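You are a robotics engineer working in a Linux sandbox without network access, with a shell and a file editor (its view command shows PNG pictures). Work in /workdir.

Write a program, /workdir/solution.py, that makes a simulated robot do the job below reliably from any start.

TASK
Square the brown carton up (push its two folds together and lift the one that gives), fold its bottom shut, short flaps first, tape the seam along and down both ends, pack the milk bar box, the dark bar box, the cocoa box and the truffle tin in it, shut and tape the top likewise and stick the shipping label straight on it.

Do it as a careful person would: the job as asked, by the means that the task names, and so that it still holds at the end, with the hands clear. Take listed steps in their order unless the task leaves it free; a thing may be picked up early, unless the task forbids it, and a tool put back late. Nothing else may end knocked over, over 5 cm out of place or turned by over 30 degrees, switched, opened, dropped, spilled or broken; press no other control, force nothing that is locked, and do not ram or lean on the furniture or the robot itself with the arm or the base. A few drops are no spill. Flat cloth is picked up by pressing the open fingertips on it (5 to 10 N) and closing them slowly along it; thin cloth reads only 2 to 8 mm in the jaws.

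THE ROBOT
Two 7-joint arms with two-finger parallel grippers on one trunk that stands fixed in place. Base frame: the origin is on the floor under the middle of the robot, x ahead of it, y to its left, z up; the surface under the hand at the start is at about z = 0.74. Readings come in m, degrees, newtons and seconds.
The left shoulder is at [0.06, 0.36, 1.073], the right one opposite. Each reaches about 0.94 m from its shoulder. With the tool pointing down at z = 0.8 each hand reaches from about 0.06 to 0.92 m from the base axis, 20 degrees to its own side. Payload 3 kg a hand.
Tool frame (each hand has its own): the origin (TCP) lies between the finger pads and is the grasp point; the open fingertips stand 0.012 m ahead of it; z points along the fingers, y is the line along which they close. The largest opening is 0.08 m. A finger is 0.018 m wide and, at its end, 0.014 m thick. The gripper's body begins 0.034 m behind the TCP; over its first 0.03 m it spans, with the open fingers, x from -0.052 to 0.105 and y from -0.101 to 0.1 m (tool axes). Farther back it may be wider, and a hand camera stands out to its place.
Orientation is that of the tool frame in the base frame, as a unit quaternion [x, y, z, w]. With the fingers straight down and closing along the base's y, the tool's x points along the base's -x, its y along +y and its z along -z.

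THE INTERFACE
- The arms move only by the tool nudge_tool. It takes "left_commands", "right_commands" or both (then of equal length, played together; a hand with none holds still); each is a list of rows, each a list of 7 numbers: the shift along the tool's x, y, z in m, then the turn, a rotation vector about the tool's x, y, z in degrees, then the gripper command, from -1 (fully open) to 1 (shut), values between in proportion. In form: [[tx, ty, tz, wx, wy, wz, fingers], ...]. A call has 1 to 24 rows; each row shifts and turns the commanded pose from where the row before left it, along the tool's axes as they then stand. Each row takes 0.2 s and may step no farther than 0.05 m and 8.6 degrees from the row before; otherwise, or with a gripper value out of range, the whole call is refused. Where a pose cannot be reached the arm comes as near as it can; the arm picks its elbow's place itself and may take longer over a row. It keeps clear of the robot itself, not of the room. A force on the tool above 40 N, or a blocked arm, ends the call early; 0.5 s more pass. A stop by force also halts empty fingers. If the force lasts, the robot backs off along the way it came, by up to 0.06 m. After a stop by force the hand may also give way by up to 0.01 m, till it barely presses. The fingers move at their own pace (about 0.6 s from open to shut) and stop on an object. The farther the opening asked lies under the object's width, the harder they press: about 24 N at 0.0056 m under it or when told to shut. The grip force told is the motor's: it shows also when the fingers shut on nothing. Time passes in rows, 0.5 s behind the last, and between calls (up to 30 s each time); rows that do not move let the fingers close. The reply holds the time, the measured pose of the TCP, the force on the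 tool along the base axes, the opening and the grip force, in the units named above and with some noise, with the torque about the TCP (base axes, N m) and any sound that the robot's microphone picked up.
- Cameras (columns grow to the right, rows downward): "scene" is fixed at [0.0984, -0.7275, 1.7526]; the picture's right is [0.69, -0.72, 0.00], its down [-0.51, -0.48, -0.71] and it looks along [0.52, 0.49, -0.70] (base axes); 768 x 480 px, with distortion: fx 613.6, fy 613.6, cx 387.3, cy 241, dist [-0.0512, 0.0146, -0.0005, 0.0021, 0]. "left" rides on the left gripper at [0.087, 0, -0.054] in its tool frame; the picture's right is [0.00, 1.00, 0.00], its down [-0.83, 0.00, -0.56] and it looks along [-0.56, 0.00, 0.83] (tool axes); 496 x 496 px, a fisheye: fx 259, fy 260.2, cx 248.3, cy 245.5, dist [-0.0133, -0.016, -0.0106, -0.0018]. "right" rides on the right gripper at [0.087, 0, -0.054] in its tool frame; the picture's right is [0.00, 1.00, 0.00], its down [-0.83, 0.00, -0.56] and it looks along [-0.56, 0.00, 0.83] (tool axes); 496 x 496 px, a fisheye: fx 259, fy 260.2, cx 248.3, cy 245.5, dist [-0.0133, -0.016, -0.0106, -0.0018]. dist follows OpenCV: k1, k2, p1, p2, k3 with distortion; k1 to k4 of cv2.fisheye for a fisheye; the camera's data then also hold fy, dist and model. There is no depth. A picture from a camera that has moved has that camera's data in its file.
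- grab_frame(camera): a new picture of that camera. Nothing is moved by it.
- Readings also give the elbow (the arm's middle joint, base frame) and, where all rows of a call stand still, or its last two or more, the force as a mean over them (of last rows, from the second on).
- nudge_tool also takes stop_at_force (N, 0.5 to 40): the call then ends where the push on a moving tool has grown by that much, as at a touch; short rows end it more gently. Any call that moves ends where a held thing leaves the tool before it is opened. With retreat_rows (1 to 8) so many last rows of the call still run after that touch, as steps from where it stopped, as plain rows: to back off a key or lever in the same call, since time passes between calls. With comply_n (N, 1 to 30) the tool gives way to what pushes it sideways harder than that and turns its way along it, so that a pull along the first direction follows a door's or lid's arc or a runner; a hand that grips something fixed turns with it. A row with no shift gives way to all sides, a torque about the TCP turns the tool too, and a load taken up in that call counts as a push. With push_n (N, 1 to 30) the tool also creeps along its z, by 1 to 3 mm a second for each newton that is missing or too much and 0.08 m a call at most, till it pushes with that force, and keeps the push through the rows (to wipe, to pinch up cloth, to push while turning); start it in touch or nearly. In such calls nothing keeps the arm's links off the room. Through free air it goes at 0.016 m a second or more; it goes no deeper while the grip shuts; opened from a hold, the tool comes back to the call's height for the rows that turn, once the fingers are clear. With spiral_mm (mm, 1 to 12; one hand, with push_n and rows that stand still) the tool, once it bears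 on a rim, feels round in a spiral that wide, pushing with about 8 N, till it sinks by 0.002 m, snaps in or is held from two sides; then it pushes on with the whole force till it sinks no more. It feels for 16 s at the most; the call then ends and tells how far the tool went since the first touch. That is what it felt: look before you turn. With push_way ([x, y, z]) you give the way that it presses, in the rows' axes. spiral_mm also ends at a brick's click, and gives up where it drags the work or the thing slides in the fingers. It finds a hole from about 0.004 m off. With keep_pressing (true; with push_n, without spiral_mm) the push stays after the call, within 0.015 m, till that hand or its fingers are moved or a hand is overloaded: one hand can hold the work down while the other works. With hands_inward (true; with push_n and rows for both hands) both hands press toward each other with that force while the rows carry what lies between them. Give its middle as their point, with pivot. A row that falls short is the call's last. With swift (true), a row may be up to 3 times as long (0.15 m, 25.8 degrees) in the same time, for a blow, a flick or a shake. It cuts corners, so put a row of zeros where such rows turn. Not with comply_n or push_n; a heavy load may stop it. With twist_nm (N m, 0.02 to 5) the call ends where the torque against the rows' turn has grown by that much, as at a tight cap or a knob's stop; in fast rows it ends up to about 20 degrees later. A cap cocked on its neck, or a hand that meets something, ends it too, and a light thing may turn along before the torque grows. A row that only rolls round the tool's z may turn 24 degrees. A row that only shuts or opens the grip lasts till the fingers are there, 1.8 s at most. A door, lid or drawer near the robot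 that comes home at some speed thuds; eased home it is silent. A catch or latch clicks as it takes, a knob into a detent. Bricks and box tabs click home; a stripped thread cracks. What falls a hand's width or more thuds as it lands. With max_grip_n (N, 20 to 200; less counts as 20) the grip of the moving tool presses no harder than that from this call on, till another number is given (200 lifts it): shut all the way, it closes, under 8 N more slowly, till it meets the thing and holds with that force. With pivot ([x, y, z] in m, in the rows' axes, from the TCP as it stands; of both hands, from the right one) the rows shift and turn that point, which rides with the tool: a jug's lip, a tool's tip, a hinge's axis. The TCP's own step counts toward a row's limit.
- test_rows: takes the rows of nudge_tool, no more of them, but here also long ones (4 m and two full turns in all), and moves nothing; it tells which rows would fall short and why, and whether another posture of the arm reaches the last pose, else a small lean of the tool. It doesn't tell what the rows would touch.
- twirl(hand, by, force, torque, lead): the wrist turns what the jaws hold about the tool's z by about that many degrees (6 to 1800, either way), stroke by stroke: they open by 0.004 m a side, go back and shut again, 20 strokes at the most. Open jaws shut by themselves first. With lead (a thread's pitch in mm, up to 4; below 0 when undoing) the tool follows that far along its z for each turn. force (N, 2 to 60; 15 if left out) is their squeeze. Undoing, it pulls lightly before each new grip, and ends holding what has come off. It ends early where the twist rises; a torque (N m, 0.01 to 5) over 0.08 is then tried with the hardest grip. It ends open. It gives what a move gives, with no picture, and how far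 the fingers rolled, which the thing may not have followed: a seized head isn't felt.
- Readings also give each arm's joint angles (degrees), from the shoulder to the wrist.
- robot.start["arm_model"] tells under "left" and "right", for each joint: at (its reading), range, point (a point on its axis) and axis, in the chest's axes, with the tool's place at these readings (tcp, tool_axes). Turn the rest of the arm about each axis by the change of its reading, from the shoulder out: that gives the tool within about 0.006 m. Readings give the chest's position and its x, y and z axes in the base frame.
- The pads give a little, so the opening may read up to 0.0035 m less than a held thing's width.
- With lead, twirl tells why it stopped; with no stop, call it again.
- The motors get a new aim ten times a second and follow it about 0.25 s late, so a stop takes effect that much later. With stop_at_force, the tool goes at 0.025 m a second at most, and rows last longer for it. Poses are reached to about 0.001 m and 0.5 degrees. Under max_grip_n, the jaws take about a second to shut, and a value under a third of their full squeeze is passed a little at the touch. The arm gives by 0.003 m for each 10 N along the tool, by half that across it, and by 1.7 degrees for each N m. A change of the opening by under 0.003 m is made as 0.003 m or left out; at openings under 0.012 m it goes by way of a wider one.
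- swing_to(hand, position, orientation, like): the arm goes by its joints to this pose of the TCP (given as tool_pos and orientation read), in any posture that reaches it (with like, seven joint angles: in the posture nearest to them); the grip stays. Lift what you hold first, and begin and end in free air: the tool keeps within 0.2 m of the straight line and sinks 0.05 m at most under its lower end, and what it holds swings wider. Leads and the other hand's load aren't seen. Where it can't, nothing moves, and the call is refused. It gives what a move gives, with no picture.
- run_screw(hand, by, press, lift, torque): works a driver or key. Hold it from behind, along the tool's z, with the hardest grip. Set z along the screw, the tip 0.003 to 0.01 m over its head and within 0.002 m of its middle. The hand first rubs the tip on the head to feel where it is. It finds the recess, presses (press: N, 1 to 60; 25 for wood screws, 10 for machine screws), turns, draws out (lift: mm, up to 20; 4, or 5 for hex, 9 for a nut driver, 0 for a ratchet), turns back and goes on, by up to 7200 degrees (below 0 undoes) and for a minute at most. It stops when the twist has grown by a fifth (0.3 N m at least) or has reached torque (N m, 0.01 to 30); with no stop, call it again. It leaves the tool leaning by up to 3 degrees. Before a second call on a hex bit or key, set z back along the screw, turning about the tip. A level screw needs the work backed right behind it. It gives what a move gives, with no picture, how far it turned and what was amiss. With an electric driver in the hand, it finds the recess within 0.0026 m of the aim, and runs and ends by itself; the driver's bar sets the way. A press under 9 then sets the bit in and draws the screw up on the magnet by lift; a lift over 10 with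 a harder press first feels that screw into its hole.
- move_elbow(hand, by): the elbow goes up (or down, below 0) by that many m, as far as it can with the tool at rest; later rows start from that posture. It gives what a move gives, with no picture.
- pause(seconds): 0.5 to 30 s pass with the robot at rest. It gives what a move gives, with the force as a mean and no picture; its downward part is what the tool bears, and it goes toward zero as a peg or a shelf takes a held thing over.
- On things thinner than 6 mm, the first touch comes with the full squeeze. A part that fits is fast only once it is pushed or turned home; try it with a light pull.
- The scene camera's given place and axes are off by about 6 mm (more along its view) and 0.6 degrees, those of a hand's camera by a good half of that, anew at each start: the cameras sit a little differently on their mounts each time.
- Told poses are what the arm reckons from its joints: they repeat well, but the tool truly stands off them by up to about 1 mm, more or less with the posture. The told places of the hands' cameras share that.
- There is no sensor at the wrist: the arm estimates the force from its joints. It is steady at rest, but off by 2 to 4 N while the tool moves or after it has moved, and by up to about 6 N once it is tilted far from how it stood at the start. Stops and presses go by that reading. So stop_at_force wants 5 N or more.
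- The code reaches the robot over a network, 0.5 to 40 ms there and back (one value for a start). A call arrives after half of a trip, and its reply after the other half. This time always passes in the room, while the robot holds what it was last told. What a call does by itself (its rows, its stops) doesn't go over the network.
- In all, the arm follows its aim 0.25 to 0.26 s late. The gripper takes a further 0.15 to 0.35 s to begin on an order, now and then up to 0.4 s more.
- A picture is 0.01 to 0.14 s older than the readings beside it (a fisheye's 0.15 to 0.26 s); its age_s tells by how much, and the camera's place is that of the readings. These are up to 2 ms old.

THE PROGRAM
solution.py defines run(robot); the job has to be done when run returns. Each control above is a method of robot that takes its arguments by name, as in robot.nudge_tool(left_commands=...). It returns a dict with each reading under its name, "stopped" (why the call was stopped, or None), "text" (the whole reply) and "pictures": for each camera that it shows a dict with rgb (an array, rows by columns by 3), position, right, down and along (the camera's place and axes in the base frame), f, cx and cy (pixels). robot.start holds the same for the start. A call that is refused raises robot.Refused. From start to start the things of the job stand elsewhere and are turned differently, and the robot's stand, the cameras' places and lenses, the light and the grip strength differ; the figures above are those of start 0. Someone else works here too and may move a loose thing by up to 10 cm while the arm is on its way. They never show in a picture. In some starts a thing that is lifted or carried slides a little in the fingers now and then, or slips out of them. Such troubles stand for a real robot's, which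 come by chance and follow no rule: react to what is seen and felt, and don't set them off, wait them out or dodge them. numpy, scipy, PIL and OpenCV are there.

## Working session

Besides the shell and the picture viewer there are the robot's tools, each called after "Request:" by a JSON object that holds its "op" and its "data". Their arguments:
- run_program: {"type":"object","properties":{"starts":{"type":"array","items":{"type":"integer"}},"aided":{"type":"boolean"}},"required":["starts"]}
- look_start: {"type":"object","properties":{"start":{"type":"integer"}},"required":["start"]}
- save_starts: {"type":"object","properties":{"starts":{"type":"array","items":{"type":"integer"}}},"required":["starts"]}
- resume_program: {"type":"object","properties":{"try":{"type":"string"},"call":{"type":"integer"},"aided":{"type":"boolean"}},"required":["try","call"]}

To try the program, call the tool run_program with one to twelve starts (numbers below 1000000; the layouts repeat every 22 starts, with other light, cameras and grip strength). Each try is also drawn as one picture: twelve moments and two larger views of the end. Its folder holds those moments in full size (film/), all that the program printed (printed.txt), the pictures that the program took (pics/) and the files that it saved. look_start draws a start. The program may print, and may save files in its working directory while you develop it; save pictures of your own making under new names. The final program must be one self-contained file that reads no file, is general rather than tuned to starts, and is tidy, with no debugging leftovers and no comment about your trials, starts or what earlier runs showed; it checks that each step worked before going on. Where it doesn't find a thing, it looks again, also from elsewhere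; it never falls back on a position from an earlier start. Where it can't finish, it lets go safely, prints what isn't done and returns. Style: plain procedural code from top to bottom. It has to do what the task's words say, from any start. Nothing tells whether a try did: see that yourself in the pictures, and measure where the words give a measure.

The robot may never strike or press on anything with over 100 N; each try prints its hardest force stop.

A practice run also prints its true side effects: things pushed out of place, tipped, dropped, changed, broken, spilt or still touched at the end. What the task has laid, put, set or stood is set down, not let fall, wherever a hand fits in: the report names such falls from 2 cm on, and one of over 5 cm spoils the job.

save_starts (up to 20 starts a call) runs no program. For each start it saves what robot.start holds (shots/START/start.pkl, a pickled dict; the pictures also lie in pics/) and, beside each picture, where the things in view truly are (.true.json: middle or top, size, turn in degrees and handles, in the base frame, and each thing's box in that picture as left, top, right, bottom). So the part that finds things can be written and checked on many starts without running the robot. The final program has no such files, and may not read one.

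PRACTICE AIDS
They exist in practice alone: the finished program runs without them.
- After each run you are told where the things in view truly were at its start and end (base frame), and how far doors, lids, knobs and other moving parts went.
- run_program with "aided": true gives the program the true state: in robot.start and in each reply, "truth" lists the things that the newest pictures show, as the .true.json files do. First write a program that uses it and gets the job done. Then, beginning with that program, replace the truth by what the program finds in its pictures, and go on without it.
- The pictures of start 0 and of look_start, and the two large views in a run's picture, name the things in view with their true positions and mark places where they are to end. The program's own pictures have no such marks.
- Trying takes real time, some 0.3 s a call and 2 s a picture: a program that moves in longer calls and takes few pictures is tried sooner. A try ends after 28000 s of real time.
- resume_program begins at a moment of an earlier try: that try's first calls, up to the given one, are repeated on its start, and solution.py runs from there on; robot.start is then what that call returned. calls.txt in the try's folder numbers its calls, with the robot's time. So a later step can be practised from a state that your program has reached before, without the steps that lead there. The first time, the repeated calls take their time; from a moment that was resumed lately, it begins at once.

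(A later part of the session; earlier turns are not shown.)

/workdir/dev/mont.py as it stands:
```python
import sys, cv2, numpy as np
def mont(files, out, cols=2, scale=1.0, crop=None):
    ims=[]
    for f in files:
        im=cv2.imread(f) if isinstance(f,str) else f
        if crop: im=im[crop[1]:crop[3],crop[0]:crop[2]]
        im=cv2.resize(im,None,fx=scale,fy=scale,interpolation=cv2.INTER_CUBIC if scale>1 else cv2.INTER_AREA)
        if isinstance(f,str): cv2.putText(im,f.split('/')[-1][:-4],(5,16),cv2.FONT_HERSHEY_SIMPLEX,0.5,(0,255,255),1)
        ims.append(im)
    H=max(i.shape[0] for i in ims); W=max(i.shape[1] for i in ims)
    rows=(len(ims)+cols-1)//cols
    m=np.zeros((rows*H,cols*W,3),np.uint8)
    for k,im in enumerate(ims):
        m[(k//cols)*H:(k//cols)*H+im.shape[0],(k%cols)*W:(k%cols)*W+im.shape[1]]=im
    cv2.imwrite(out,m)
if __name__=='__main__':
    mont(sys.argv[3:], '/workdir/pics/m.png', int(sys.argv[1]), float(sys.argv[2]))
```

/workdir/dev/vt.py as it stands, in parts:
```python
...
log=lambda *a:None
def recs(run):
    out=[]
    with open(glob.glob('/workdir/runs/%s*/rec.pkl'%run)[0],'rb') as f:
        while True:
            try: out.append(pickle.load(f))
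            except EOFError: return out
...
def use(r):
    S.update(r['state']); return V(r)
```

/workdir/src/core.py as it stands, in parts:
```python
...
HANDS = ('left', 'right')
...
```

```bash
cd /workdir; cat src/x4.py; cat src/x3.py; cat src/devrun.py; cat src/mk.py; cat /tmp/ed1.py; cat /tmp/t35.py; cat dev/sumry.sh dev/lg.sh; cat dev/vt.py
```

```text
_go_one = go_one


def roll_on(stretch, start, end, slope, press, most, more):
    for trial in np.arange(press, most + 1e-4, more):
        S['heard'] = ''
        go_one('right', roller_pose(start, slope, trial), roller_pose(end, slope, trial), step=0.004)
        if stretch < 5 or stretch > 14: log('roll', stretch, '%.0f' % (trial * 1e3), S['heard'], dev('right', box_frame()[1]))
        S['bare'] -= set(range(stretch, stretch + S['heard'].count('rip')))
        if stretch not in S['bare']:
            S.setdefault('rolls', []).append('%.0f%s' % (trial * 1000, '*' * (S['heard'].count('rip') - 1) + 'S' * ('snap' in S['heard'])))
            return trial
    S.setdefault('rolls', []).append('-')
    return press


def stick_label():
    S['bare'] = set(range(18))
    tape_seam()


_dev_step = dev_step


def dev_step(i, job):
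    r = _dev_step(i, job)
    if r and i == S.get('first'):
        S['aim'] = dict(S['at']); S['jaws'] = {h: round(float(reading(h, 'finger_gap')), 3) for h in HANDS}; S['loads'] = {}
        if not isinstance(S['gun'], tuple):
            S['gun'] = S['gun'], 1
        S['bare'] = set(range(18))
    return r


def dev_step(i, job):
    import pickle
    if RESUME and i == 0:
        S['first'], state = pickle.loads(RESUME)
        first = S['first']; S.update(state['S']); TRUTH.update(state['T']); S['first'] = first
    if i < S.get('first', 0) or i > LAST:
        return False
    S['phase'] = i
    keep = {k: v for k, v in S.items() if k not in ('robot', 'reply', 'at', 'model', 'warned')}
    pickle.dump((i, {'S': keep, 'T': dict(TRUTH)}), open('state%02d.pkl' % i, 'wb'))
    log('=== step', i, job[i][0] if i < len(job) else 'end', 't=%.0f' % S['reply']['time_s'])
    return i < LAST


def dev_trouble():
    import traceback
    log('TROUBLE', ' < '.join('%s:%d' % (f.name, f.lineno) for f in traceback.extract_tb(__import__('sys').exc_info()[2])[::-1]), __import__('sys').exc_info()[1])
    log(dev('left'), reading('left', 'joint angles').astype(int), dev('right'), reading('right', 'joint angles').astype(int))
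    if TRUTH:
        call('grab_frame', camera='scene')
        log(tflaps(), {n[:5]: (t['centre'], t.get('yaw'), t.get('tilt')) for n, t in TRUTH.items() if n in GOODS + ('red tape gun', 'brown carton')})


def gun_off():
    if TRUTH:
        picture('right')
        t = TRUTH['red tape gun']; p, R = on(S['at']['right'], (-GUN_GRASP[1].T @ GUN_GRASP[0], GUN_GRASP[1].T))
        log('gun off', (R.T @ (t['centre'] - p) * 1e3).round(1), (R.T @ (t['handles'][0] - p) * 1e3 + (94, 16, 0)).round(1), 'g%.1f' % (reading('right', 'finger_gap') * 1e3))


def held_off(name):
    if TRUTH:
        g = grasp_on(*PACKING[name][:3]); p, R = on(S['at']['left'], (g[1].T @ (half_size(name)[2] * Z - g[0]), g[1].T))
        log('held off', (R.T @ (TRUTH[name]['centre'] - p) * 1e3).round(1), 'tilt %.0f true %.0f' % (math.degrees(math.acos(R[2, 2])), TRUTH[name]['tilt']))


def hang_off():
    if TRUTH:
        call('grab_frame', camera='scene'); t = TRUTH['red tape gun']
        d = unit(vec(*t['centre']) - t['handles'][0])
        log('hang', S['at']['right'][0], 'dir', d, 'tilt', t['tilt'], 'yaw', t['yaw'], 'handle-tcp %.1f' % (1e3 * np.linalg.norm(t['handles'][0] - S['at']['right'][0])), 'age %.0f' % (S['reply']['time_s'] - t['t']), dev('right'))
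"""mk.py truth|vision [last] [run step] [extra.py] : build solution.py"""
import sys,glob,pickle
a=sys.argv[1:]
extra=[x for x in a if x.endswith('.py')]; a=[x for x in a if not x.endswith('.py')]
last=int(a[1]) if len(a)>1 else 99
res=b''
if len(a)>3:
    f=glob.glob('/workdir/runs/%s*/**/state%02d.pkl'%(a[2],int(a[3])),recursive=True)[0]; res=open(f,'rb').read()
    print('resume',f.split('/')[3],'call',pickle.loads(res)[1]['S']['calls']-1)
m=pickle.load(open('/workdir/shots/11/start.pkl','rb'))['arm_model']
src=lambda n:open('/workdir/src/'+n).read()
s=src('core.py')+src('devlog.py')+src('vision.py')+src('job.py')+src('devvision.py')+src('devrun.py')+''.join(src(x) for x in extra)+'\nLAST = %d\nRESUME = %r\nMODEL = %r\n'%(last,res,m)
open('/workdir/solution.py','w').write(s)
compile(s,'s','exec')
import re
def sub(path, old, new, count=1):
    s=open(path).read()
    assert s.count(old)>=1, (path, old[:60])
    assert count!=1 or s.count(old)==1, ('multi', path, old[:60])
    open(path,'w').write(s.replace(old,new))
def between(path, start, end, new):
    s=open(path).read()
    i=s.index(start); j=s.index(end,i) if end else len(s)
    open(path,'w').write(s[:i]+new+s[j:])
C,V,J=('/workdir/src/%s.py'%n for n in ('core','vision','job'))
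exec(open('/workdir/dev/vt.py').read())
rs=[r for r in recs('074_start6') if r['call'] in (149,151)]
vs=[use(r) for r in rs]; b=S['box']; print(b)
sh=box_shape(False); x=np.r_[b['place'],b['a'],b['flaps']]
print(fit(vs,'board',sh,x,vec(.02,.02,12,3,6,6,6,6)))
ims=[]
for v in vs: ims+=[show(v,sh(x),'board'),cv2.resize(cv2.cvtColor((tinted(v,'board')[0]*255).astype(np.uint8),cv2.COLOR_GRAY2BGR),(400,400))]
out(ims,4)
#!/bin/bash
# summary of a batch: sumry.sh 074
for d in $(ls -d /workdir/runs/$1_* | sort -t t -k3 -n); do echo "-- $(basename $d): $(grep '=== step' $d/log.txt | tail -1)"; grep -h "TROUBLE\|>>\|MOVED\|NOT SEEN\|missed" $d/log.txt | grep -v "heard: snap$\|MOVED brown\|lying NOT SEEN\|MOVED.*0\.7[69][1-58]\]\|>> stopped" | cut -c1-${2:-200} | head -${3:-8}; done
#!/bin/bash
# lg.sh run_start a b
echo "--- $1"; awk -v a=$2 -v b=$3 '{n=substr($1,2)+0; if(n>=a&&n<=b) print}' /workdir/runs/$1/log.txt | grep -v "MOVED brown\|>> stopped" | sed "s/{'.*//; s/expect:23 < go:184 < //; s/a move was stopped.*: the/: the/" | cut -c1-${4:-200}
"""vision test harness"""
import sys,pickle,glob,time,numpy as np,cv2
sys.path.insert(0,'/workdir/dev')
import mont
src=lambda n:open('/workdir/src/'+n).read()
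G=globals(); exec(compile(src('core.py')+src('vision.py')+src('job.py'),'v','exec'),G)
from scipy.ndimage import map_coordinates
np.set_printoptions(precision=3,suppress=True,linewidth=170)
log=lambda *a:None
def recs(run):
    out=[]
    with open(glob.glob('/workdir/runs/%s*/rec.pkl'%run)[0],'rb') as f:
        while True:
            try: out.append(pickle.load(f))
            except EOFError: return out
def reset(): S['mounts']={h:(np.zeros(3),np.eye(3)) for h in HANDS}
reset()
def V(v): return make_view(v['hand'],v,v['tool'],v['jaws'])
def show(view,solids,tint,k=3,size=None,reach=3):
    px=project(view,np.vstack(solids)); c=((px.min(0)+px.max(0))/2); r=(size or (px.max(0)-px.min(0)).max()/2+14)
    k=400/(2*r); M=np.array([[k,0,200-k*c[0]],[0,k,200-k*c[1]]])
    im=np.clip(view['rgb']*120,0,255).astype(np.uint8)[:,:,::-1].copy()
    im[view['free']==0]//=2
    im=cv2.warpAffine(im,M,(400,400),flags=cv2.INTER_CUBIC)
    mix,n,t,tot=match_edges(view,tint,solids,reach); at=project(view,mix@np.vstack(solids))
    for s in solids:
        l=s[rim(view,s)]; l=(l[:,None]+(np.roll(l,-1,0)-l)[:,None]*np.linspace(0,0.8,5)[:,None]).reshape(-1,3)
        cv2.polylines(im,[np.round((project(view,l)@M[:,:2].T+M[:,2])*16).astype(np.int32)],True,(255,255,0),1,cv2.LINE_AA,4)
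    for p in t@M[:,:2].T+M[:,2]: cv2.circle(im,tuple(np.round(p*16).astype(int).tolist()),20,(255,0,255),-1,cv2.LINE_AA,4)
    return im
def out(ims,cols=3): mont.mont(ims,'/workdir/pics/m.png',cols)

def tfl(T,floored):
    n=['right top','left top','back top','front top'] if floored else ['left bottom','right bottom','back bottom','front bottom']
    return np.array([T.get('brown carton %s flap'%x,{}).get('now',np.nan) for x in n])

def use(r):
    S.update(r['state']); return V(r)
```

Request:
{"op": "resume_program", "data": {"try": "074_start6", "call": 497, "aided": true}}

```text
start 6: the program ran to its end; ended at 1089 s after 172 calls; force stops 0; side effects: none; picture: runs/075_start6/film.png
truly, at the start (base frame, m): brown carton middle [0.726, -0.138, 0.742], turned -97.0 degrees; milk bar box middle [0.606, 0.102, 0.758], turned 65.0 degrees; brown carton inside top [0.682, -0.133, 0.818], turned -97.0 degrees; dark bar box middle [0.747, 0.096, 0.758], turned -97.0 degrees; cocoa box middle [0.744, 0.204, 0.758], turned 2.0 degrees; truffle tin middle [0.602, 0.218, 0.758], turned -46.0 degrees; shipping label middle [0.888, 0.114, 0.815], turned -103.0 degrees; brown carton back bottom flap middle [0.62, -0.277, 0.751], turned to 0.0 degrees (shut 90.0, open 0.0); brown carton back wall middle [0.709, -0.287, 0.751], turned to 178.0 degrees (shut 90.0, open 0.0); brown carton front bottom flap middle [0.638, -0.128, 0.742], turned to 0.0 degrees (shut 90.0, open 0.0); brown carton left bottom flap middle [0.646, -0.094, 0.748], turned to 0.0 degrees (shut 90.0, open 0.0); brown carton left wall middle [0.73, -0.103, 0.748], turned to 2.0 degrees (shut 90.0, open 0.0); brown carton back top flap middle [0.797, -0.298, 0.751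], turned to 0.0 degrees (shut 90.0, open 0.0); brown carton front top flap middle [0.814, -0.149, 0.742], turned to 0.0 degrees (shut 90.0, open 0.0); brown carton left top flap middle [0.815, -0.113, 0.748], turned to 0.0 degrees (shut 90.0, open 0.0); red tape gun middle [0.76, -0.475, 0.769], turned 3.0 degrees
truly, at the end (base frame, m): brown carton middle [0.665, -0.274, 0.792], turned 162.0 degrees; shipping label middle [0.888, 0.114, 0.815], turned -103.0 degrees; brown carton right top flap middle [0.617, -0.177, 0.839], turned to 90.0 degrees (shut 90.0, open 0.0); brown carton front top flap middle [0.677, -0.238, 0.843], turned to 90.2 degrees (shut 90.0, open 0.0); brown carton back top flap middle [0.697, -0.163, 0.843], turned to 90.3 degrees (shut 90.0, open 0.0); brown carton right wall middle [0.581, -0.166, 0.792], turned to 88.3 degrees (shut 90.0, open 0.0); brown carton back wall middle [0.709, -0.127, 0.792], turned to 91.7 degrees (shut 90.0, open 0.0); red tape gun middle [0.763, -0.474, 0.769], turned 3.0 degrees
truly, parts that move: brown carton back bottom flap turns from 90 (shut) to 0 (open) degrees: 0 at the start, -60.9 to 90.3 on the way, 90 at the end; brown carton back wall turns from 90 (shut) to 0 (open) degrees: 178 at the start, 45.5 to 178 on the way, 91.7 at the end; brown carton front bottom flap turns from 90 (shut) to 0 (open) degrees: 0 at the start, -61 to 90.3 on the way, 90 at the end; brown carton left bottom flap turns from 90 (shut) to 0 (open) degrees: 0 at the start, 0 to 122.3 on the way, 89.7 at the end; brown carton left wall turns from 90 (shut) to 0 (open) degrees: 2 at the start, 2 to 134.5 on the way, 88.3 at the end; brown carton back top flap turns from 90 (shut) to 0 (open) degrees: 0 at the start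, -61.8 to 90.3 on the way, 90.3 at the end; brown carton front top flap turns from 90 (shut) to 0 (open) degrees: 0 at the start, -80.4 to 90.3 on the way, 90.2 at the end; brown carton left top flap turns from 90 (shut) to 0 (open) degrees: 0 at the start, -89 to 132.5 on the way, 90 at the end
The carton is packed, taped and labelled.
```

```bash
cd /workdir; grep -v "MOVED brown" runs/075_start6/log.txt | cut -c1-190 | head -90
```

```text
#497 === step 16 taping the top t=822
#501 gun (0.761 -0.632 1) e(-1.9 -1.7 0.6) q0.97 face 1
#505 gun hover [ 2.  -0.2 -0.2] q0.96
#507 gun grip dp[ 0.  -0.9  0.5] dr[-0.1 -0.2 -0.1] F[0 1 0] g21.9/31
#511 swing right [ 0.731 -0.427  1.018] [-45  33  29 100  66  69  41] [-23  30   2  99  76  79  39]
#517 sits [ 0.1 -2.2 -1.5] q0.84
#521 hold dp[-0.  -0.2  5.8] dr[-0.1  0.1  0.1] F[0 1 9] g30.5/1
#523 gun off [-0.4  1.6 -0.5] [-0.1  0.3 -0.1] g21.9
#524 roll 0 6 heard: rip dp[ 1.1 -0.8  1.3] dr[-0.3 -1.4 -0.2] F[ 3 -2 -1] g21.9/31
#525 roll 1 6 heard: rip dp[1.1 0.1 0.8] dr[-0.5 -1.3 -0.1] F[ 4 -3  0] g21.9/31
#526 roll 2 6 heard: rip dp[ 1.6 -0.5  1.2] dr[-0.3 -1.2 -0.1] F[ 3 -2  0] g21.9/31
#528 roll 3 1  dp[-0.2  0.2  0.6] dr[-0.   0.3 -0.2] F[-1 -2  0] g21.9/31
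#529 roll 3 2  dp[0.4 0.5 0.9] dr[-0.3 -0.2 -0.2] F[ 0 -2  3] g21.9/31
#530 roll 3 4 heard: rip dp[-0.6 -0.1  2.1] dr[-0.2 -0.6 -0.1] F[ 0 -2  7] g21.9/31
#531 roll 4 4 heard: rip dp[-0.2  0.2  2.1] dr[-0.3 -0.5 -0.2] F[ 0 -2  7] g21.9/30
#536 side hold dp[-0.1  0.8  9.4] dr[-0.2  0.1  0.2] F[-6  2 18] g60.2/0
#548 roll 15 2  dp[-0.4  0.3  1.6] dr[-0.4  0.1  0.1] F[-5 -2  0] g21.9/31
#549 roll 15 4 heard: rip dp[-1.4  0.2  1.6] dr[-0.1  0.2  0.3] F[-8 -2  1] g21.9/31
#550 roll 16 4 heard: rip dp[-1.5  0.2  2.3] dr[-0.2  0.2  0.2] F[-8 -1  0] g21.9/31
#551 roll 17 4 heard: rip dp[-1.4 -0.1  2.3] dr[-0.2  0.2  0.2] F[-8 -4  0] g21.9/31
#553 gun off [-0.1  0.8 -0.8] [-0.3 -0.5  0. ] g21.9
#559 >> heard: snap
#559 cut 50.0 heard: snap 6 6 6 4 4 4 4 4 4 4 6 6 6 6 6 4 4 4
#573 gun (0.759 -0.476 3) e(-1.0 -1.2 0.0) q0.96 face 1
#576 swing left [ 0.537 -0.052  1.099] [-13  17  59 104 -17  60   7] [ 40   8   0 105   0  58  -4]
#582 box (0.685 -0.199 -19) e(-0.8 0.6 0.2) q0.97 a92 [87 83 94 88] true a88 [90, 90, 90, 90]
#584 === step 17 sticking the label on t=956
#588 gun (0.759 -0.476 3) e(-1.3 -1.3 -0.0) q0.96 face 1
#592 gun hover [ 2.1 -0.3 -0.3] q0.99
#594 gun grip dp[-0.4 -0.2 -0.3] dr[-0.1  0.4  0.1] F[0 1 1] g21.9/31
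#603 sits [ 0.9 -1.5 -0.8] q0.82
#607 hold dp[0.6 1.  5.3] dr[-0.1 -0.2  0. ] F[-3  1 12] g30.0/0
#609 gun off [0.7 1.6 0.5] [ 0.9 -0.2  0.6] g21.9
#610 roll 0 6 heard: rip dp[1.2 0.7 0.9] dr[-0.2 -1.5  0.2] F[ 2 -3 -1] g21.9/32
#611 roll 1 6 heard: rip dp[0.8 0.6 0.6] dr[-0.2 -1.5  0.2] F[ 2 -2  0] g21.9/31
#612 roll 2 6 heard: rip dp[0.2 1.  1.1] dr[-0.1 -1.6  0.2] F[ 5 -3  0] g21.9/31
#614 roll 3 1  dp[-1.1  0.5  0.5] dr[-0.2  0.2 -0.2] F[-1 -2  1] g21.9/31
#615 roll 3 2 heard: rip dp[-1.   0.8  1.6] dr[-0.1 -0.4 -0.3] F[ 1 -2  6] g21.9/31
#616 roll 4 2 heard: rip dp[-1.4  0.8  1.6] dr[-0.2 -0.1 -0.2] F[-1 -2  5] g21.9/31
#621 side hold dp[2.1 2.1 9.7] dr[-0.  -0.1  0.1] F[-5  1 17] g60.2/1
#633 roll 15 2  dp[-1.4  1.7  1.8] dr[-0.2  0.4 -0.1] F[-5 -3  1] g21.9/31
#634 roll 15 4 heard: rip dp[-2.7  1.5  1.9] dr[0.  0.3 0.2] F[-7 -3  1] g21.9/31
#635 roll 16 4 heard: rip dp[-2.2  1.2  2.2] dr[-0.1  0.4  0.3] F[-8 -2  1] g21.9/31
#636 roll 17 4 heard: rip dp[-2.3  1.6  2.6] dr[-0.1  0.3  0.2] F[-8 -3  1] g21.9/31
#638 gun off [1.  0.7 0.9] [1.1 0.2 0.3] g21.9
#644 >> heard: snap
#644 cut 50.0 heard: snap 6 6 6 2 2 2 2 2 4 4 4 4 4 4 4 4 4 4
#658 gun (0.762 -0.476 3) e(-1.0 -1.5 0.3) q0.97 face 1
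#661 swing left [ 0.539 -0.052  1.099] [ -9  15  55 104 -14  60   5] [ 40   9   0 104   0  58  -4]
#667 box (0.687 -0.201 -18) e(-0.4 -0.0 -0.2) q0.96 a92 [87 84 86 88] true a88 [90, 90, 90, 90]
#669 === step 18 end t=1089
```

```bash
cd /workdir; cat > /tmp/t36.py <<'E'
exec(open('/workdir/dev/vt.py').read())
for run in ('074_start6','074_start11','074_start3','074_start18'):
    rs=recs(run)
    for hand in HANDS:
        L=[]
        for r in rs:
            if r['hand']!=hand: continue
            v=use(r); k=(r['rgb'].astype(float)+1e-3).mean((0,1))/v['rgb'].mean((0,1))
            L.append((r['call'],k[1],np.log(k[0]/k[1]),np.log(k[1]/k[2])))
        L=np.array(L)
        print(run,hand,len(L),'G %.0f..%.0f..%.0f'%tuple(np.quantile(L[:,1],[0,.5,1])),'a',np.quantile(L[:,2],[0,.1,.5,.9,1]).round(2),'b',np.quantile(L[:,3],[0,.1,.5,.9,1]).round(2),'first',L[0,1:].round(2))
E
python3 /tmp/t36.py
```

```text
074_start6 left 54 G 48..99..112 a [-0.14 -0.13 -0.13 -0.11  0.09] b [-0.11 -0.11 -0.1  -0.09  0.29] first [100.27  -0.13  -0.1 ]
074_start6 right 46 G 42..89..116 a [-0.1  -0.1  -0.1  -0.09  0.44] b [-0.09 -0.09 -0.09 -0.08 -0.03] first [84.45 -0.1  -0.09]
074_start11 left 55 G 37..92..103 a [-0.09 -0.08 -0.08 -0.08  0.14] b [-0.06 -0.06 -0.05 -0.05  0.37] first [102.55  -0.08  -0.05]
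074_start11 right 36 G 4..97..143 a [-0.09 -0.09 -0.09 -0.08  1.26] b [-0.06 -0.06 -0.06 -0.05  0.26] first [109.62  -0.09  -0.06]
074_start3 left 53 G 50..104..117 a [-0.04 -0.03 -0.03 -0.03  0.18] b [-0.03 -0.03 -0.03 -0.02  0.38] first [102.58  -0.03  -0.03]
074_start3 right 35 G 83..93..117 a [-0.08 -0.08 -0.08 -0.08 -0.07] b [-0.03 -0.03 -0.03 -0.03 -0.02] first [96.8  -0.08 -0.03]
074_start18 left 49 G 39..100..111 a [-0.08 -0.07 -0.07 -0.07  0.15] b [-0.05 -0.05 -0.05 -0.05  0.38] first [96.77 -0.07 -0.05]
074_start18 right 35 G 47..96..131 a [-0.08 -0.07 -0.07 -0.07  0.69] b [-0.05 -0.04 -0.04 -0.03  0.05] first [103.48  -0.07  -0.04]
```

```bash
cd /workdir; for d in runs/069_start4 runs/069_start10 runs/074_start4 runs/074_start13 runs/074_start15 runs/074_start16 runs/074_start11; do echo "--- $d"; grep -n -B4 -A3 "TROUBLE" $d/log.txt | grep -v "MOVED brown\|>> stopped" | grep -v "box (\|inside\|placed\|held off" | sed "s/'milk.*'red t/'red t/; s/expect:23 < go:184 < //" | cut -c1-260 | head -24; done
```

```text
--- runs/069_start4
83-#414 === step 12 packing the truffle tin t=680
84-#426 >> heard: thud
86:#426 TROUBLE go_one:194 < travel:220 < stow:1415 < pack:1449 < attempt:1564 a move was stopped: stopped in row 21 (left hand): the held thing left the tool; the commanded pose is now the measured one
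87-#426 dp[0. 0. 0.] dr[0. 0. 0.] F[ 0 -1  2] g45.6/0 [ 10  14  11 105  14  62  67] dp[ 0.2 -0.1 -0.2] dr[0.1 0.  0. ] F[ 1  0 -2] g80.0/0 [ -3 -23   7 140  10  57 -46]
88-#427 KB=90 KT=-29 FB=90 FT=-39 LT=-44 LW=88 RB=90 RT=-44 {'brown': ([0.599, -0.23, 0.792], 144.0, 90), 'red t': ([0.814, -0.628, 0.769], 0.0, 0)}
--
111-#535 hold dp[ 1.2 -1.   5.8] dr[-0.2 -0.5  0.1] F[ 1  0 11] g29.6/0
112-#538 gun off [  1.4   0.  -25.8] g21.5
113-#550 >> heard: snap
115:#550 TROUBLE go_one:194 < roll_on:1052 < tape_seam:1089 < attempt:1564 a move was stopped: stopped in row 6 (right hand): the held thing left the tool; the commanded pose is now the measured one
116-#550 dp[ 1.  -1.2  9.2] dr[-0.2 -0.6  0.1] F[0 0 7] g29.6/1 [ 42  43   2  92 -31  23  51] dp[0. 0. 0.] dr[0. 0. 0.] F[ 4 -3 -3] g0.0/34 [-29  35  34  99  75  51  43]
117-#551 KB=90 KT=87 FT=87 LB=90 LT=90 LW=88 RB=90 RT=90 {'brown': ([0.663, -0.272, 0.792], 161.0, 90), 'red t': ([0.859, -0.216, 0.768], -67.0, 177)}
119-#567 gun NOT SEEN q0.00
120-#572 gun NOT SEEN q0.26
121-#575 gun NOT SEEN q0.19
122-#578 gun NOT SEEN q0.21
123:#578 TROUBLE peer:748 < look_at_gun:1002 < take_gun:1026 < tape_seam:1072 < attempt:1564 the tape gun is not to be seen
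124-#578 dp[ 0.1 -0.2  0.1] dr[-0.2 -0.1  0.1] F[ 0 -2  1] g79.6/0 [ 25   8  16 105  -2  58  -2] dp[-0.2 -0.1 -0.2] dr[-0.   0.1 -0.1] F[ 1  2 -1] g59.7/0 [-34  46   6  51 -10  93 -28]
125-#579 KT=53 FB=90 FT=53 LT=88 LW=88 RT=88 {'brown': ([0.661, -0.271, 0.792], 161.0, 90), 'red t': ([0.861, -0.214, 0.767], -66.0, 176)}
127-#592 gun NOT SEEN q0.00
128-#597 gun NOT SEEN q0.24
129-#600 gun NOT SEEN q0.25
130-#603 gun NOT SEEN q0.21
131:#603 TROUBLE peer:748 < look_at_gun:1002 < take_gun:1026 < tape_seam:1072 < attempt:1564 the tape gun is not to be seen
--- runs/069_start10
91-#456 === step 13 folding the short top flaps t=755
93:#470 TROUBLE expect:23 < fold_short_flaps:960 < attempt:1564 a short flap stands up
94-#470 dp[-0.2 -0.3  0.4] dr[ 0.   0.1 -0. ] F[1 0 0] g79.7/0 [ 16   0  24 117   1  55  -4] dp[0.  0.1 0.1] dr[0. 0. 0.] F[1 0 1] g80.1/0 [-18 -25  21 140  16  58 -51]
95-#471 KB=90 KT=-30 FB=90 FT=-40 LB=90 LT=68 LW=88 RB=90 RT=64 {'brown': ([0.598, -0.229, 0.792], 143.0, 90), 'red t': ([0.757, -0.639, 0.769], -4.0, 0)}
98:#494 TROUBLE expect:23 < fold_short_flaps:960 < attempt:1564 a short flap stands up
99-#494 dp[ 0.1 -0.2 -0.2] dr[ 0.1  0.1 -0.1] F[1 0 0] g79.7/0 [ 11   0  30 117   0  55  -4] dp[-0.1  0.   0.3] dr[-0.1  0.2  0. ] F[ 0  0 -1] g80.1/0 [-17 -25  19 140  16  58 -51]
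100-#495 KB=90 KT=-30 FT=-40 LB=90 LT=72 LW=88 RB=90 RT=69 {'brown': ([0.598, -0.229, 0.792], 143.0, 90), 'red t': ([0.757, -0.639, 0.769], -4.0, 0)}
--
113-#557 gun (0.757 -0.640 -4) e(-0.1 -0.5 0.1) q0.98
114-#559 gun grip dp[-0.4  0.2 -0.4] dr[ 0.1  0.1 -0.1] F[-1  1  1] g21.9/36
115-#561 >> heard: thud
117:#561 TROUBLE go_one:194 < take_gun:1021 < tape_seam:1072 < attempt:1564 a move was stopped: stopped in row 6 (right hand): the held thing left the tool; the commanded pose is now the measured one
118-#561 dp[ 0.1 -0.3 -0.2] dr[-0.1  0.1 -0.3] F[ 1 -1  1] g80.1/0 [ 15  10  26 104  -5  58   0] dp[0. 0. 0.] dr[0. 0. 0.] F[ 1  0 -1] g0.0/25 [-34  33  10  99   0  32 -22]
119-#562 KT=51 FT=45 LT=88 LW=88 RB=90 RT=89 {'brown': ([0.665, -0.273, 0.792], 162.0, 90), 'red t': ([0.757, -0.721, 0.771], 23.0, 179)}
--
125-#595 gun (0.742 -0.685 23) e(-13.9 32.6 0.3) q0.58
126-#601 gun (0.745 -0.682 21) e(-12.6 33.2 -1.4) q0.52
127-#605 gun (0.719 -0.693 22) e(-39.3 22.2 0.4) q0.52
128-#610 gun (0.745 -0.681 21) e(-12.6 33.5 -1.3) q0.52
129:#610 TROUBLE take_gun:1027 < tape_seam:1072 < attempt:1564 the tape gun could not be taken
130-#610 dp[-0.4 -0.6 -0.3] dr[-0.1 -0.1 -0. ] F[2 0 0] g80.1/0 [ 15  10  26 104  -4  58  -1] dp[ 0.  -0.1  0.7] dr[ 0.2 -0.  -0.1] F[0 0 0] g60.0/0 [-21  28   2  81  -5  81 -18]
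131-#611 KT=51 FT=45 LT=88 LW=88 RT=89 {'brown': ([0.665, -0.273, 0.792], 162.0, 90), 'red t': ([0.758, -0.715, 0.767], 22.0, 176)}
--
137-#644 gun (0.750 -0.680 19) e(-10.7 32.0 -1.0) q0.60
--- runs/074_start4
8-#25 label (0.926 0.165 1) e(-1.2 0.3 0.1) q1.00
9-#25 === step 1 making room t=34
10-#29 move cocoa box [ 0.828  0.311 62.763] -> [ 0.837  0.32  32.763]
12:#38 TROUBLE go_one:194 < set_down:747 < move_good:1467 < <genexpr>:1491 < make_room:1491 < attempt:1660 a move was stopped: stopped in row 6 (left hand): the held thing left the tool; the commanded pose is now the measured one
13-#38 dp[0. 0. 0.] dr[0. 0. 0.] F[1 0 1] g0.0/28 [  -8   65   20   57  -21   60 -135] dp[-0.4 -0.1  0.1] dr[ 0.   0.1 -0.1] F[-1  0 -2] g80.0/0 [-2 13 -3 99  1 58 -6]
14-#39 KB=0 KT=0 FT=0 LT=0 LW=2 RB=-0 RT=-0 {'brown': ([0.692, -0.07, 0.742], -80.0, 0), 'red t': ([0.813, -0.493, 0.769], 6.0, 0)}
15-#49 lying (0.692 -0.068 10) e(0.0 0.9 -0.3) q1.00 a2
--
105-#556 >> heard: snap
106-#556 cut 50.0 heard: snap 6 6 6 4 4 4 4 4 4 4 4 4 4 4 4 4 4 4
107-#563 >> heard: thud
109:#563 TROUBLE go_one:194 < set_down:747 < lay_gun:1115 < tape_seam:1218 < attempt:1660 a move was stopped: stopped in row 4 (right hand): the held thing left the tool; the commanded pose is now the measured one
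110-#563 dp[ 0.1  0.1 -0.7] dr[ 0.1  0.3 -0.1] F[ 0 -2  1] g59.7/0 [-42 -22  34 136  14  63 -16] dp[0. 0. 0.] dr[0. 0. 0.] F[ 1  0 -1] g0.0/34 [-14  35   2  94   6  34 -24]
111-#564 KB=90 KT=90 FB=90 FT=90 LB=90 LT=90 LW=88 RT=90 {'brown': ([0.664, -0.273, 0.792], 162.0, 90), 'red t': ([0.75, -0.58, 0.769], 66.0, 178)}
112-#569 swing left [ 0.537 -0.051  1.099] [-13  16  59 104 -16  60   6] [ 40   8   0 105   0  58  -4]
--- runs/074_start13
97-#528 gun hover [ 2.3 -0.6 -0.2] q0.96
98-#530 gun grip dp[-0.1 -1.   0.1] dr[-0.3  0.1  0.1] F[0 0 2] g22.0/21
99-#532 >> heard: thud
101:#532 TROUBLE go_one:194 < take_gun:1108 < tape_seam:1168 < attempt:1660 a move was stopped: stopped in row 6 (right hand): the held thing left the tool; the commanded pose is now the measured one
102-#532 dp[0.2 0.3 0. ] dr[ 0.  -0.  -0.1] F[-1  2  1] g80.0/0 [  4  11  39 105  -7  58   1] dp[0. 0. 0.] dr[0. 0. 0.] F[0 0 0] g0.0/17 [-35  30  11 103   2  31 -28]
103-#533 KB=90 KT=51 FT=44 LT=89 LW=87 RB=90 RT=89 {'red t': ([0.73, -0.749, 0.789], 3.0, 161), 'brown': ([0.666, -0.272, 0.792], 162.0, 90)}
--- runs/074_start15
9-#25 label (0.855 -0.003 1) e(-3.0 0.9 -0.4) q0.98
10-#25 === step 1 making room t=30
11-#29 move milk bar box [  0.61   -0.053 168.14 ] -> [  0.604   0.222 168.14 ]
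13:#36 TROUBLE rise:725 < take_good:1450 < move_good:1465 < <genexpr>:1491 < make_room:1491 < attempt:1660 a move was stopped: stopped in row 2 (left hand): the held thing left the tool; the commanded pose is now the measured one
14-#36 dp[0. 0. 0.] dr[0. 0. 0.] F[ 0  3 -2] g0.0/15 [30 40  6 93 -5 46 28] dp[0.6 0.7 0.2] dr[-0.1 -0.1  0.2] F[ 0  1 -1] g80.0/0 [-2 14 -3 99  1 58 -6]
15-#37 KB=0 KT=0 FB=0 FT=0 LB=0 LT=0 LW=2 {'brown': ([0.733, -0.249, 0.742], -105.0, 0), 'red t': ([0.832, -0.585, 0.769], -9.0, 0)}
16-#47 lying (0.732 -0.247 -15) e(-0.5 1.3 -0.0) q1.00 a1
--
95-#518 gun hover [ 1.9 -1.5 -0.4] q0.96
96-#520 gun grip dp[0.2 1.4 0. ] dr[ 0.1 -0.   0.1] F[ 1  0 -1] g21.8/36
97-#524 swing right [ 0.73  -0.425  1.018] [-45  32  29 100  66  68  42] [-23  29   2 100  77  78  39]
98-#529 sits [ -5.2 -24.4  -4.4] q0.92
99:#529 TROUBLE expect:23 < check_gun:1130 < tape_seam:1176 < attempt:1660 the tape gun has slid in the jaws
100-#529 dp[-0.3  0.   0.5] dr[-0.1 -0.1  0.1] F[2 2 0] g60.1/0 [ 36  27   0  72   4  54 -10] dp[-0.3 -0.4  0.2] dr[-0.1 -0.   0.1] F[ 3 -2 -4] g21.5/36 [-10  42  10  86  83  60  42]
101-#530 KB=90 KT=51 FT=45 LT=89 LW=88 RT=89 {'brown': ([0.665, -0.272, 0.792], 161.0, 90), 'red t': ([0.855, -0.223, 0.947], 5.0, 95)}
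--
116-#633 === step 17 sticking the label on t=1010
117-#637 label (0.855 -0.004 1) e(-2.5 0.4 -0.4) q1.00
118-#638 swing left [ 0.725 -0.005  1.015] [ 47  29 -22 100 -58  15  -5] [ 69  37 -47 104 -23   6 -27]
120:#644 TROUBLE set_jaws:204 < take_label:1571 < stick_label:1582 < attempt:1660 a move was stopped: stopped in row 1 (left hand): the force on the tool passed its limit at 40 N (the readings are from after the stop); the commanded pose is now the measured on
121-#644 dp[0. 0. 0.] dr[0. 0. 0.] F[1 1 1] g0.4/36 [ 50  66 -36  76 -19   2 -23] dp[ 0.1 -0.2  1. ] dr[-0.1 -0.  -0. ] F[ 2 -2 -2] g80.0/0 [ -6 -16   5 133   8  57 -49]
122-#645 KT=90 FT=90 LT=90 LW=88 RT=90 {'brown': ([0.665, -0.271, 0.792], 161.0, 90), 'red t': ([0.834, -0.586, 0.769], -10.0, 0)}
--- runs/074_start16
34-#172 gun hover [ 2.7  0.3 -0.4] q0.99
35-#174 gun grip dp[0.6 0.1 0.2] dr[ 0.2 -0.3 -0.1] F[0 0 2] g22.0/21
36-#178 >> heard: thud, thud
38:#178 TROUBLE go_one:194 < travel:220 < tape_seam:1172 < attempt:1660 a move was stopped: stopped in row 16 (right hand): the held thing left the tool; the commanded pose is now the measured one
39-#178 dp[-0.5 -0.3  0. ] dr[ 0.  -0.  -0.3] F[-2 -1  0] g80.0/0 [ 4  9 38 98 -6 66  0] dp[0. 0. 0.] dr[0. 0. 0.] F[ 1  3 -1] g0.0/16 [-31  27   9  90  57  76  28]
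40-#179 KB=48 FB=48 FT=1 LB=89 LW=88 RB=89 RT=0 {'brown': ([0.656, -0.278, 0.866], -18.0, 90), 'red t': ([0.929, -0.432, 0.767], -99.0, 176)}
--
56-#205 gun NOT SEEN q0.62
57-#208    face 1 [  0.881  -0.321 -47.14 ] 0.00
58-#208    face -1 [ 0.973 -0.23  91.316] 0.00
59-#208 gun NOT SEEN q0.62
60:#208 TROUBLE peer:775 < look_at_gun:1040 < take_gun:1101 < tape_seam:1168 < attempt:1660 the tape gun is not to be seen
61-#208 dp[ 0.1 -0.5  0. ] dr[-0.1  0.  -0. ] F[ 0 -3  0] g80.0/0 [ 5  9 38 98 -6 66  0] dp[ 0.   0.2 -0.1] dr[0. 0. 0.] F[2 1 0] g80.0/0 [-19   0   4 120  -3  70 -13]
62-#209 KB=48 FB=48 FT=1 LB=89 LT=-0 LW=88 RB=89 {'brown': ([0.656, -0.278, 0.866], -18.0, 90), 'red t': ([0.929, -0.432, 0.767], -99.0, 176)}
--
78-#234 gun NOT SEEN q0.62
79-#237    face 1 [  0.911  -0.301 -95.76 ] 0.00
80-#237    face -1 [ 0.972 -0.252 91.094] 0.00
81-#237 gun NOT SEEN q0.62
82:#237 TROUBLE peer:775 < look_at_gun:1040 < take_gun:1101 < tape_seam:1168 < attempt:1660 the tape gun is not to be seen
83-#237 dp[ 0.7  0.  -0.1] dr[ 0.3 -0.1 -0.1] F[-2 -1  1] g80.0/0 [ 6  9 38 97 -6 67  0] dp[0.5 0.4 0.1] dr[-0.1  0.2  0. ] F[ 1  2 -1] g80.0/0 [-10   1  -4 119  -3  70 -14]
84-#238 KB=48 FB=48 FT=1 LB=89 LT=-0 LW=88 RB=89 {'brown': ([0.656, -0.278, 0.866], -18.0, 90), 'red t': ([0.929, -0.432, 0.767], -99.0, 176)}
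--
100-#263 gun NOT SEEN q0.62
--- runs/074_start11
75-#411 === step 12 packing the truffle tin t=669
76-#423 >> heard: thud
78:#423 TROUBLE go_one:194 < travel:220 < stow:1512 < pack:1545 < attempt:1660 a move was stopped: stopped in row 13 (left hand): the held thing left the tool; the commanded pose is now the measured one
79-#423 dp[0. 0. 0.] dr[0. 0. 0.] F[0 1 0] g30.1/0 [ 19  15   4 105   0  63  18] dp[-0.4 -0.3 -0.5] dr[0.1 0.  0. ] F[ 0 -1 -1] g80.0/0 [ -5 -24   8 140  10  57 -47]
80-#424 KB=90 KT=-29 FT=-39 LT=-44 LW=87 RB=90 RT=-44 {'brown': ([0.599, -0.232, 0.792], 143.0, 90), 'red t': ([0.821, -0.593, 0.769], -14.0, 0)}
```

```bash
cd /workdir; cat /tmp/t34.py; cat /tmp/t32.py; python3 /tmp/t34.py 074_start16 190 210
```

```text
exec(open('/workdir/dev/vt.py').read())
run,a,b=sys.argv[1],int(sys.argv[2]),int(sys.argv[3]); k=int(sys.argv[4]) if len(sys.argv)>4 else 400
ims=[]
for r in recs(run):
    if a<=r['call']<=b:
        im=r['rgb'][:,:,::-1].copy(); cv2.putText(im,'%s %d'%(r['hand'],r['call']),(5,20),0,0.7,(0,255,0),2); ims.append(cv2.resize(im,(k,k)))
out(ims[:12],1200//k)
exec(open('/workdir/dev/vt.py').read())
ims=[]
for run in sys.argv[1:]:
    for r in recs(run):
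        if r['hand']=='right' and r['jaws']>0.03 and r['tool'][0][2]>0.95 and r['phase'] in (0,1,6,16) and 'red tape gun' in r['truth']:
            t=r['truth']['red tape gun']; v=use(r); o=[]
            log=lambda *a:o.append(a[-1])
            t0=time.time(); g=find_gun([v],None)
            tr=vec(*t['centre'][:2],t['yaw'])
            e=g and ((g[0]-tr)*vec(1e3,1e3,1)).round(1)
            if r['phase'] or g: print(run,r['call'],t['tilt'],o,'%.2f'%S['support'],g and (e,g[1]),'%.1fs'%(time.time()-t0))
```

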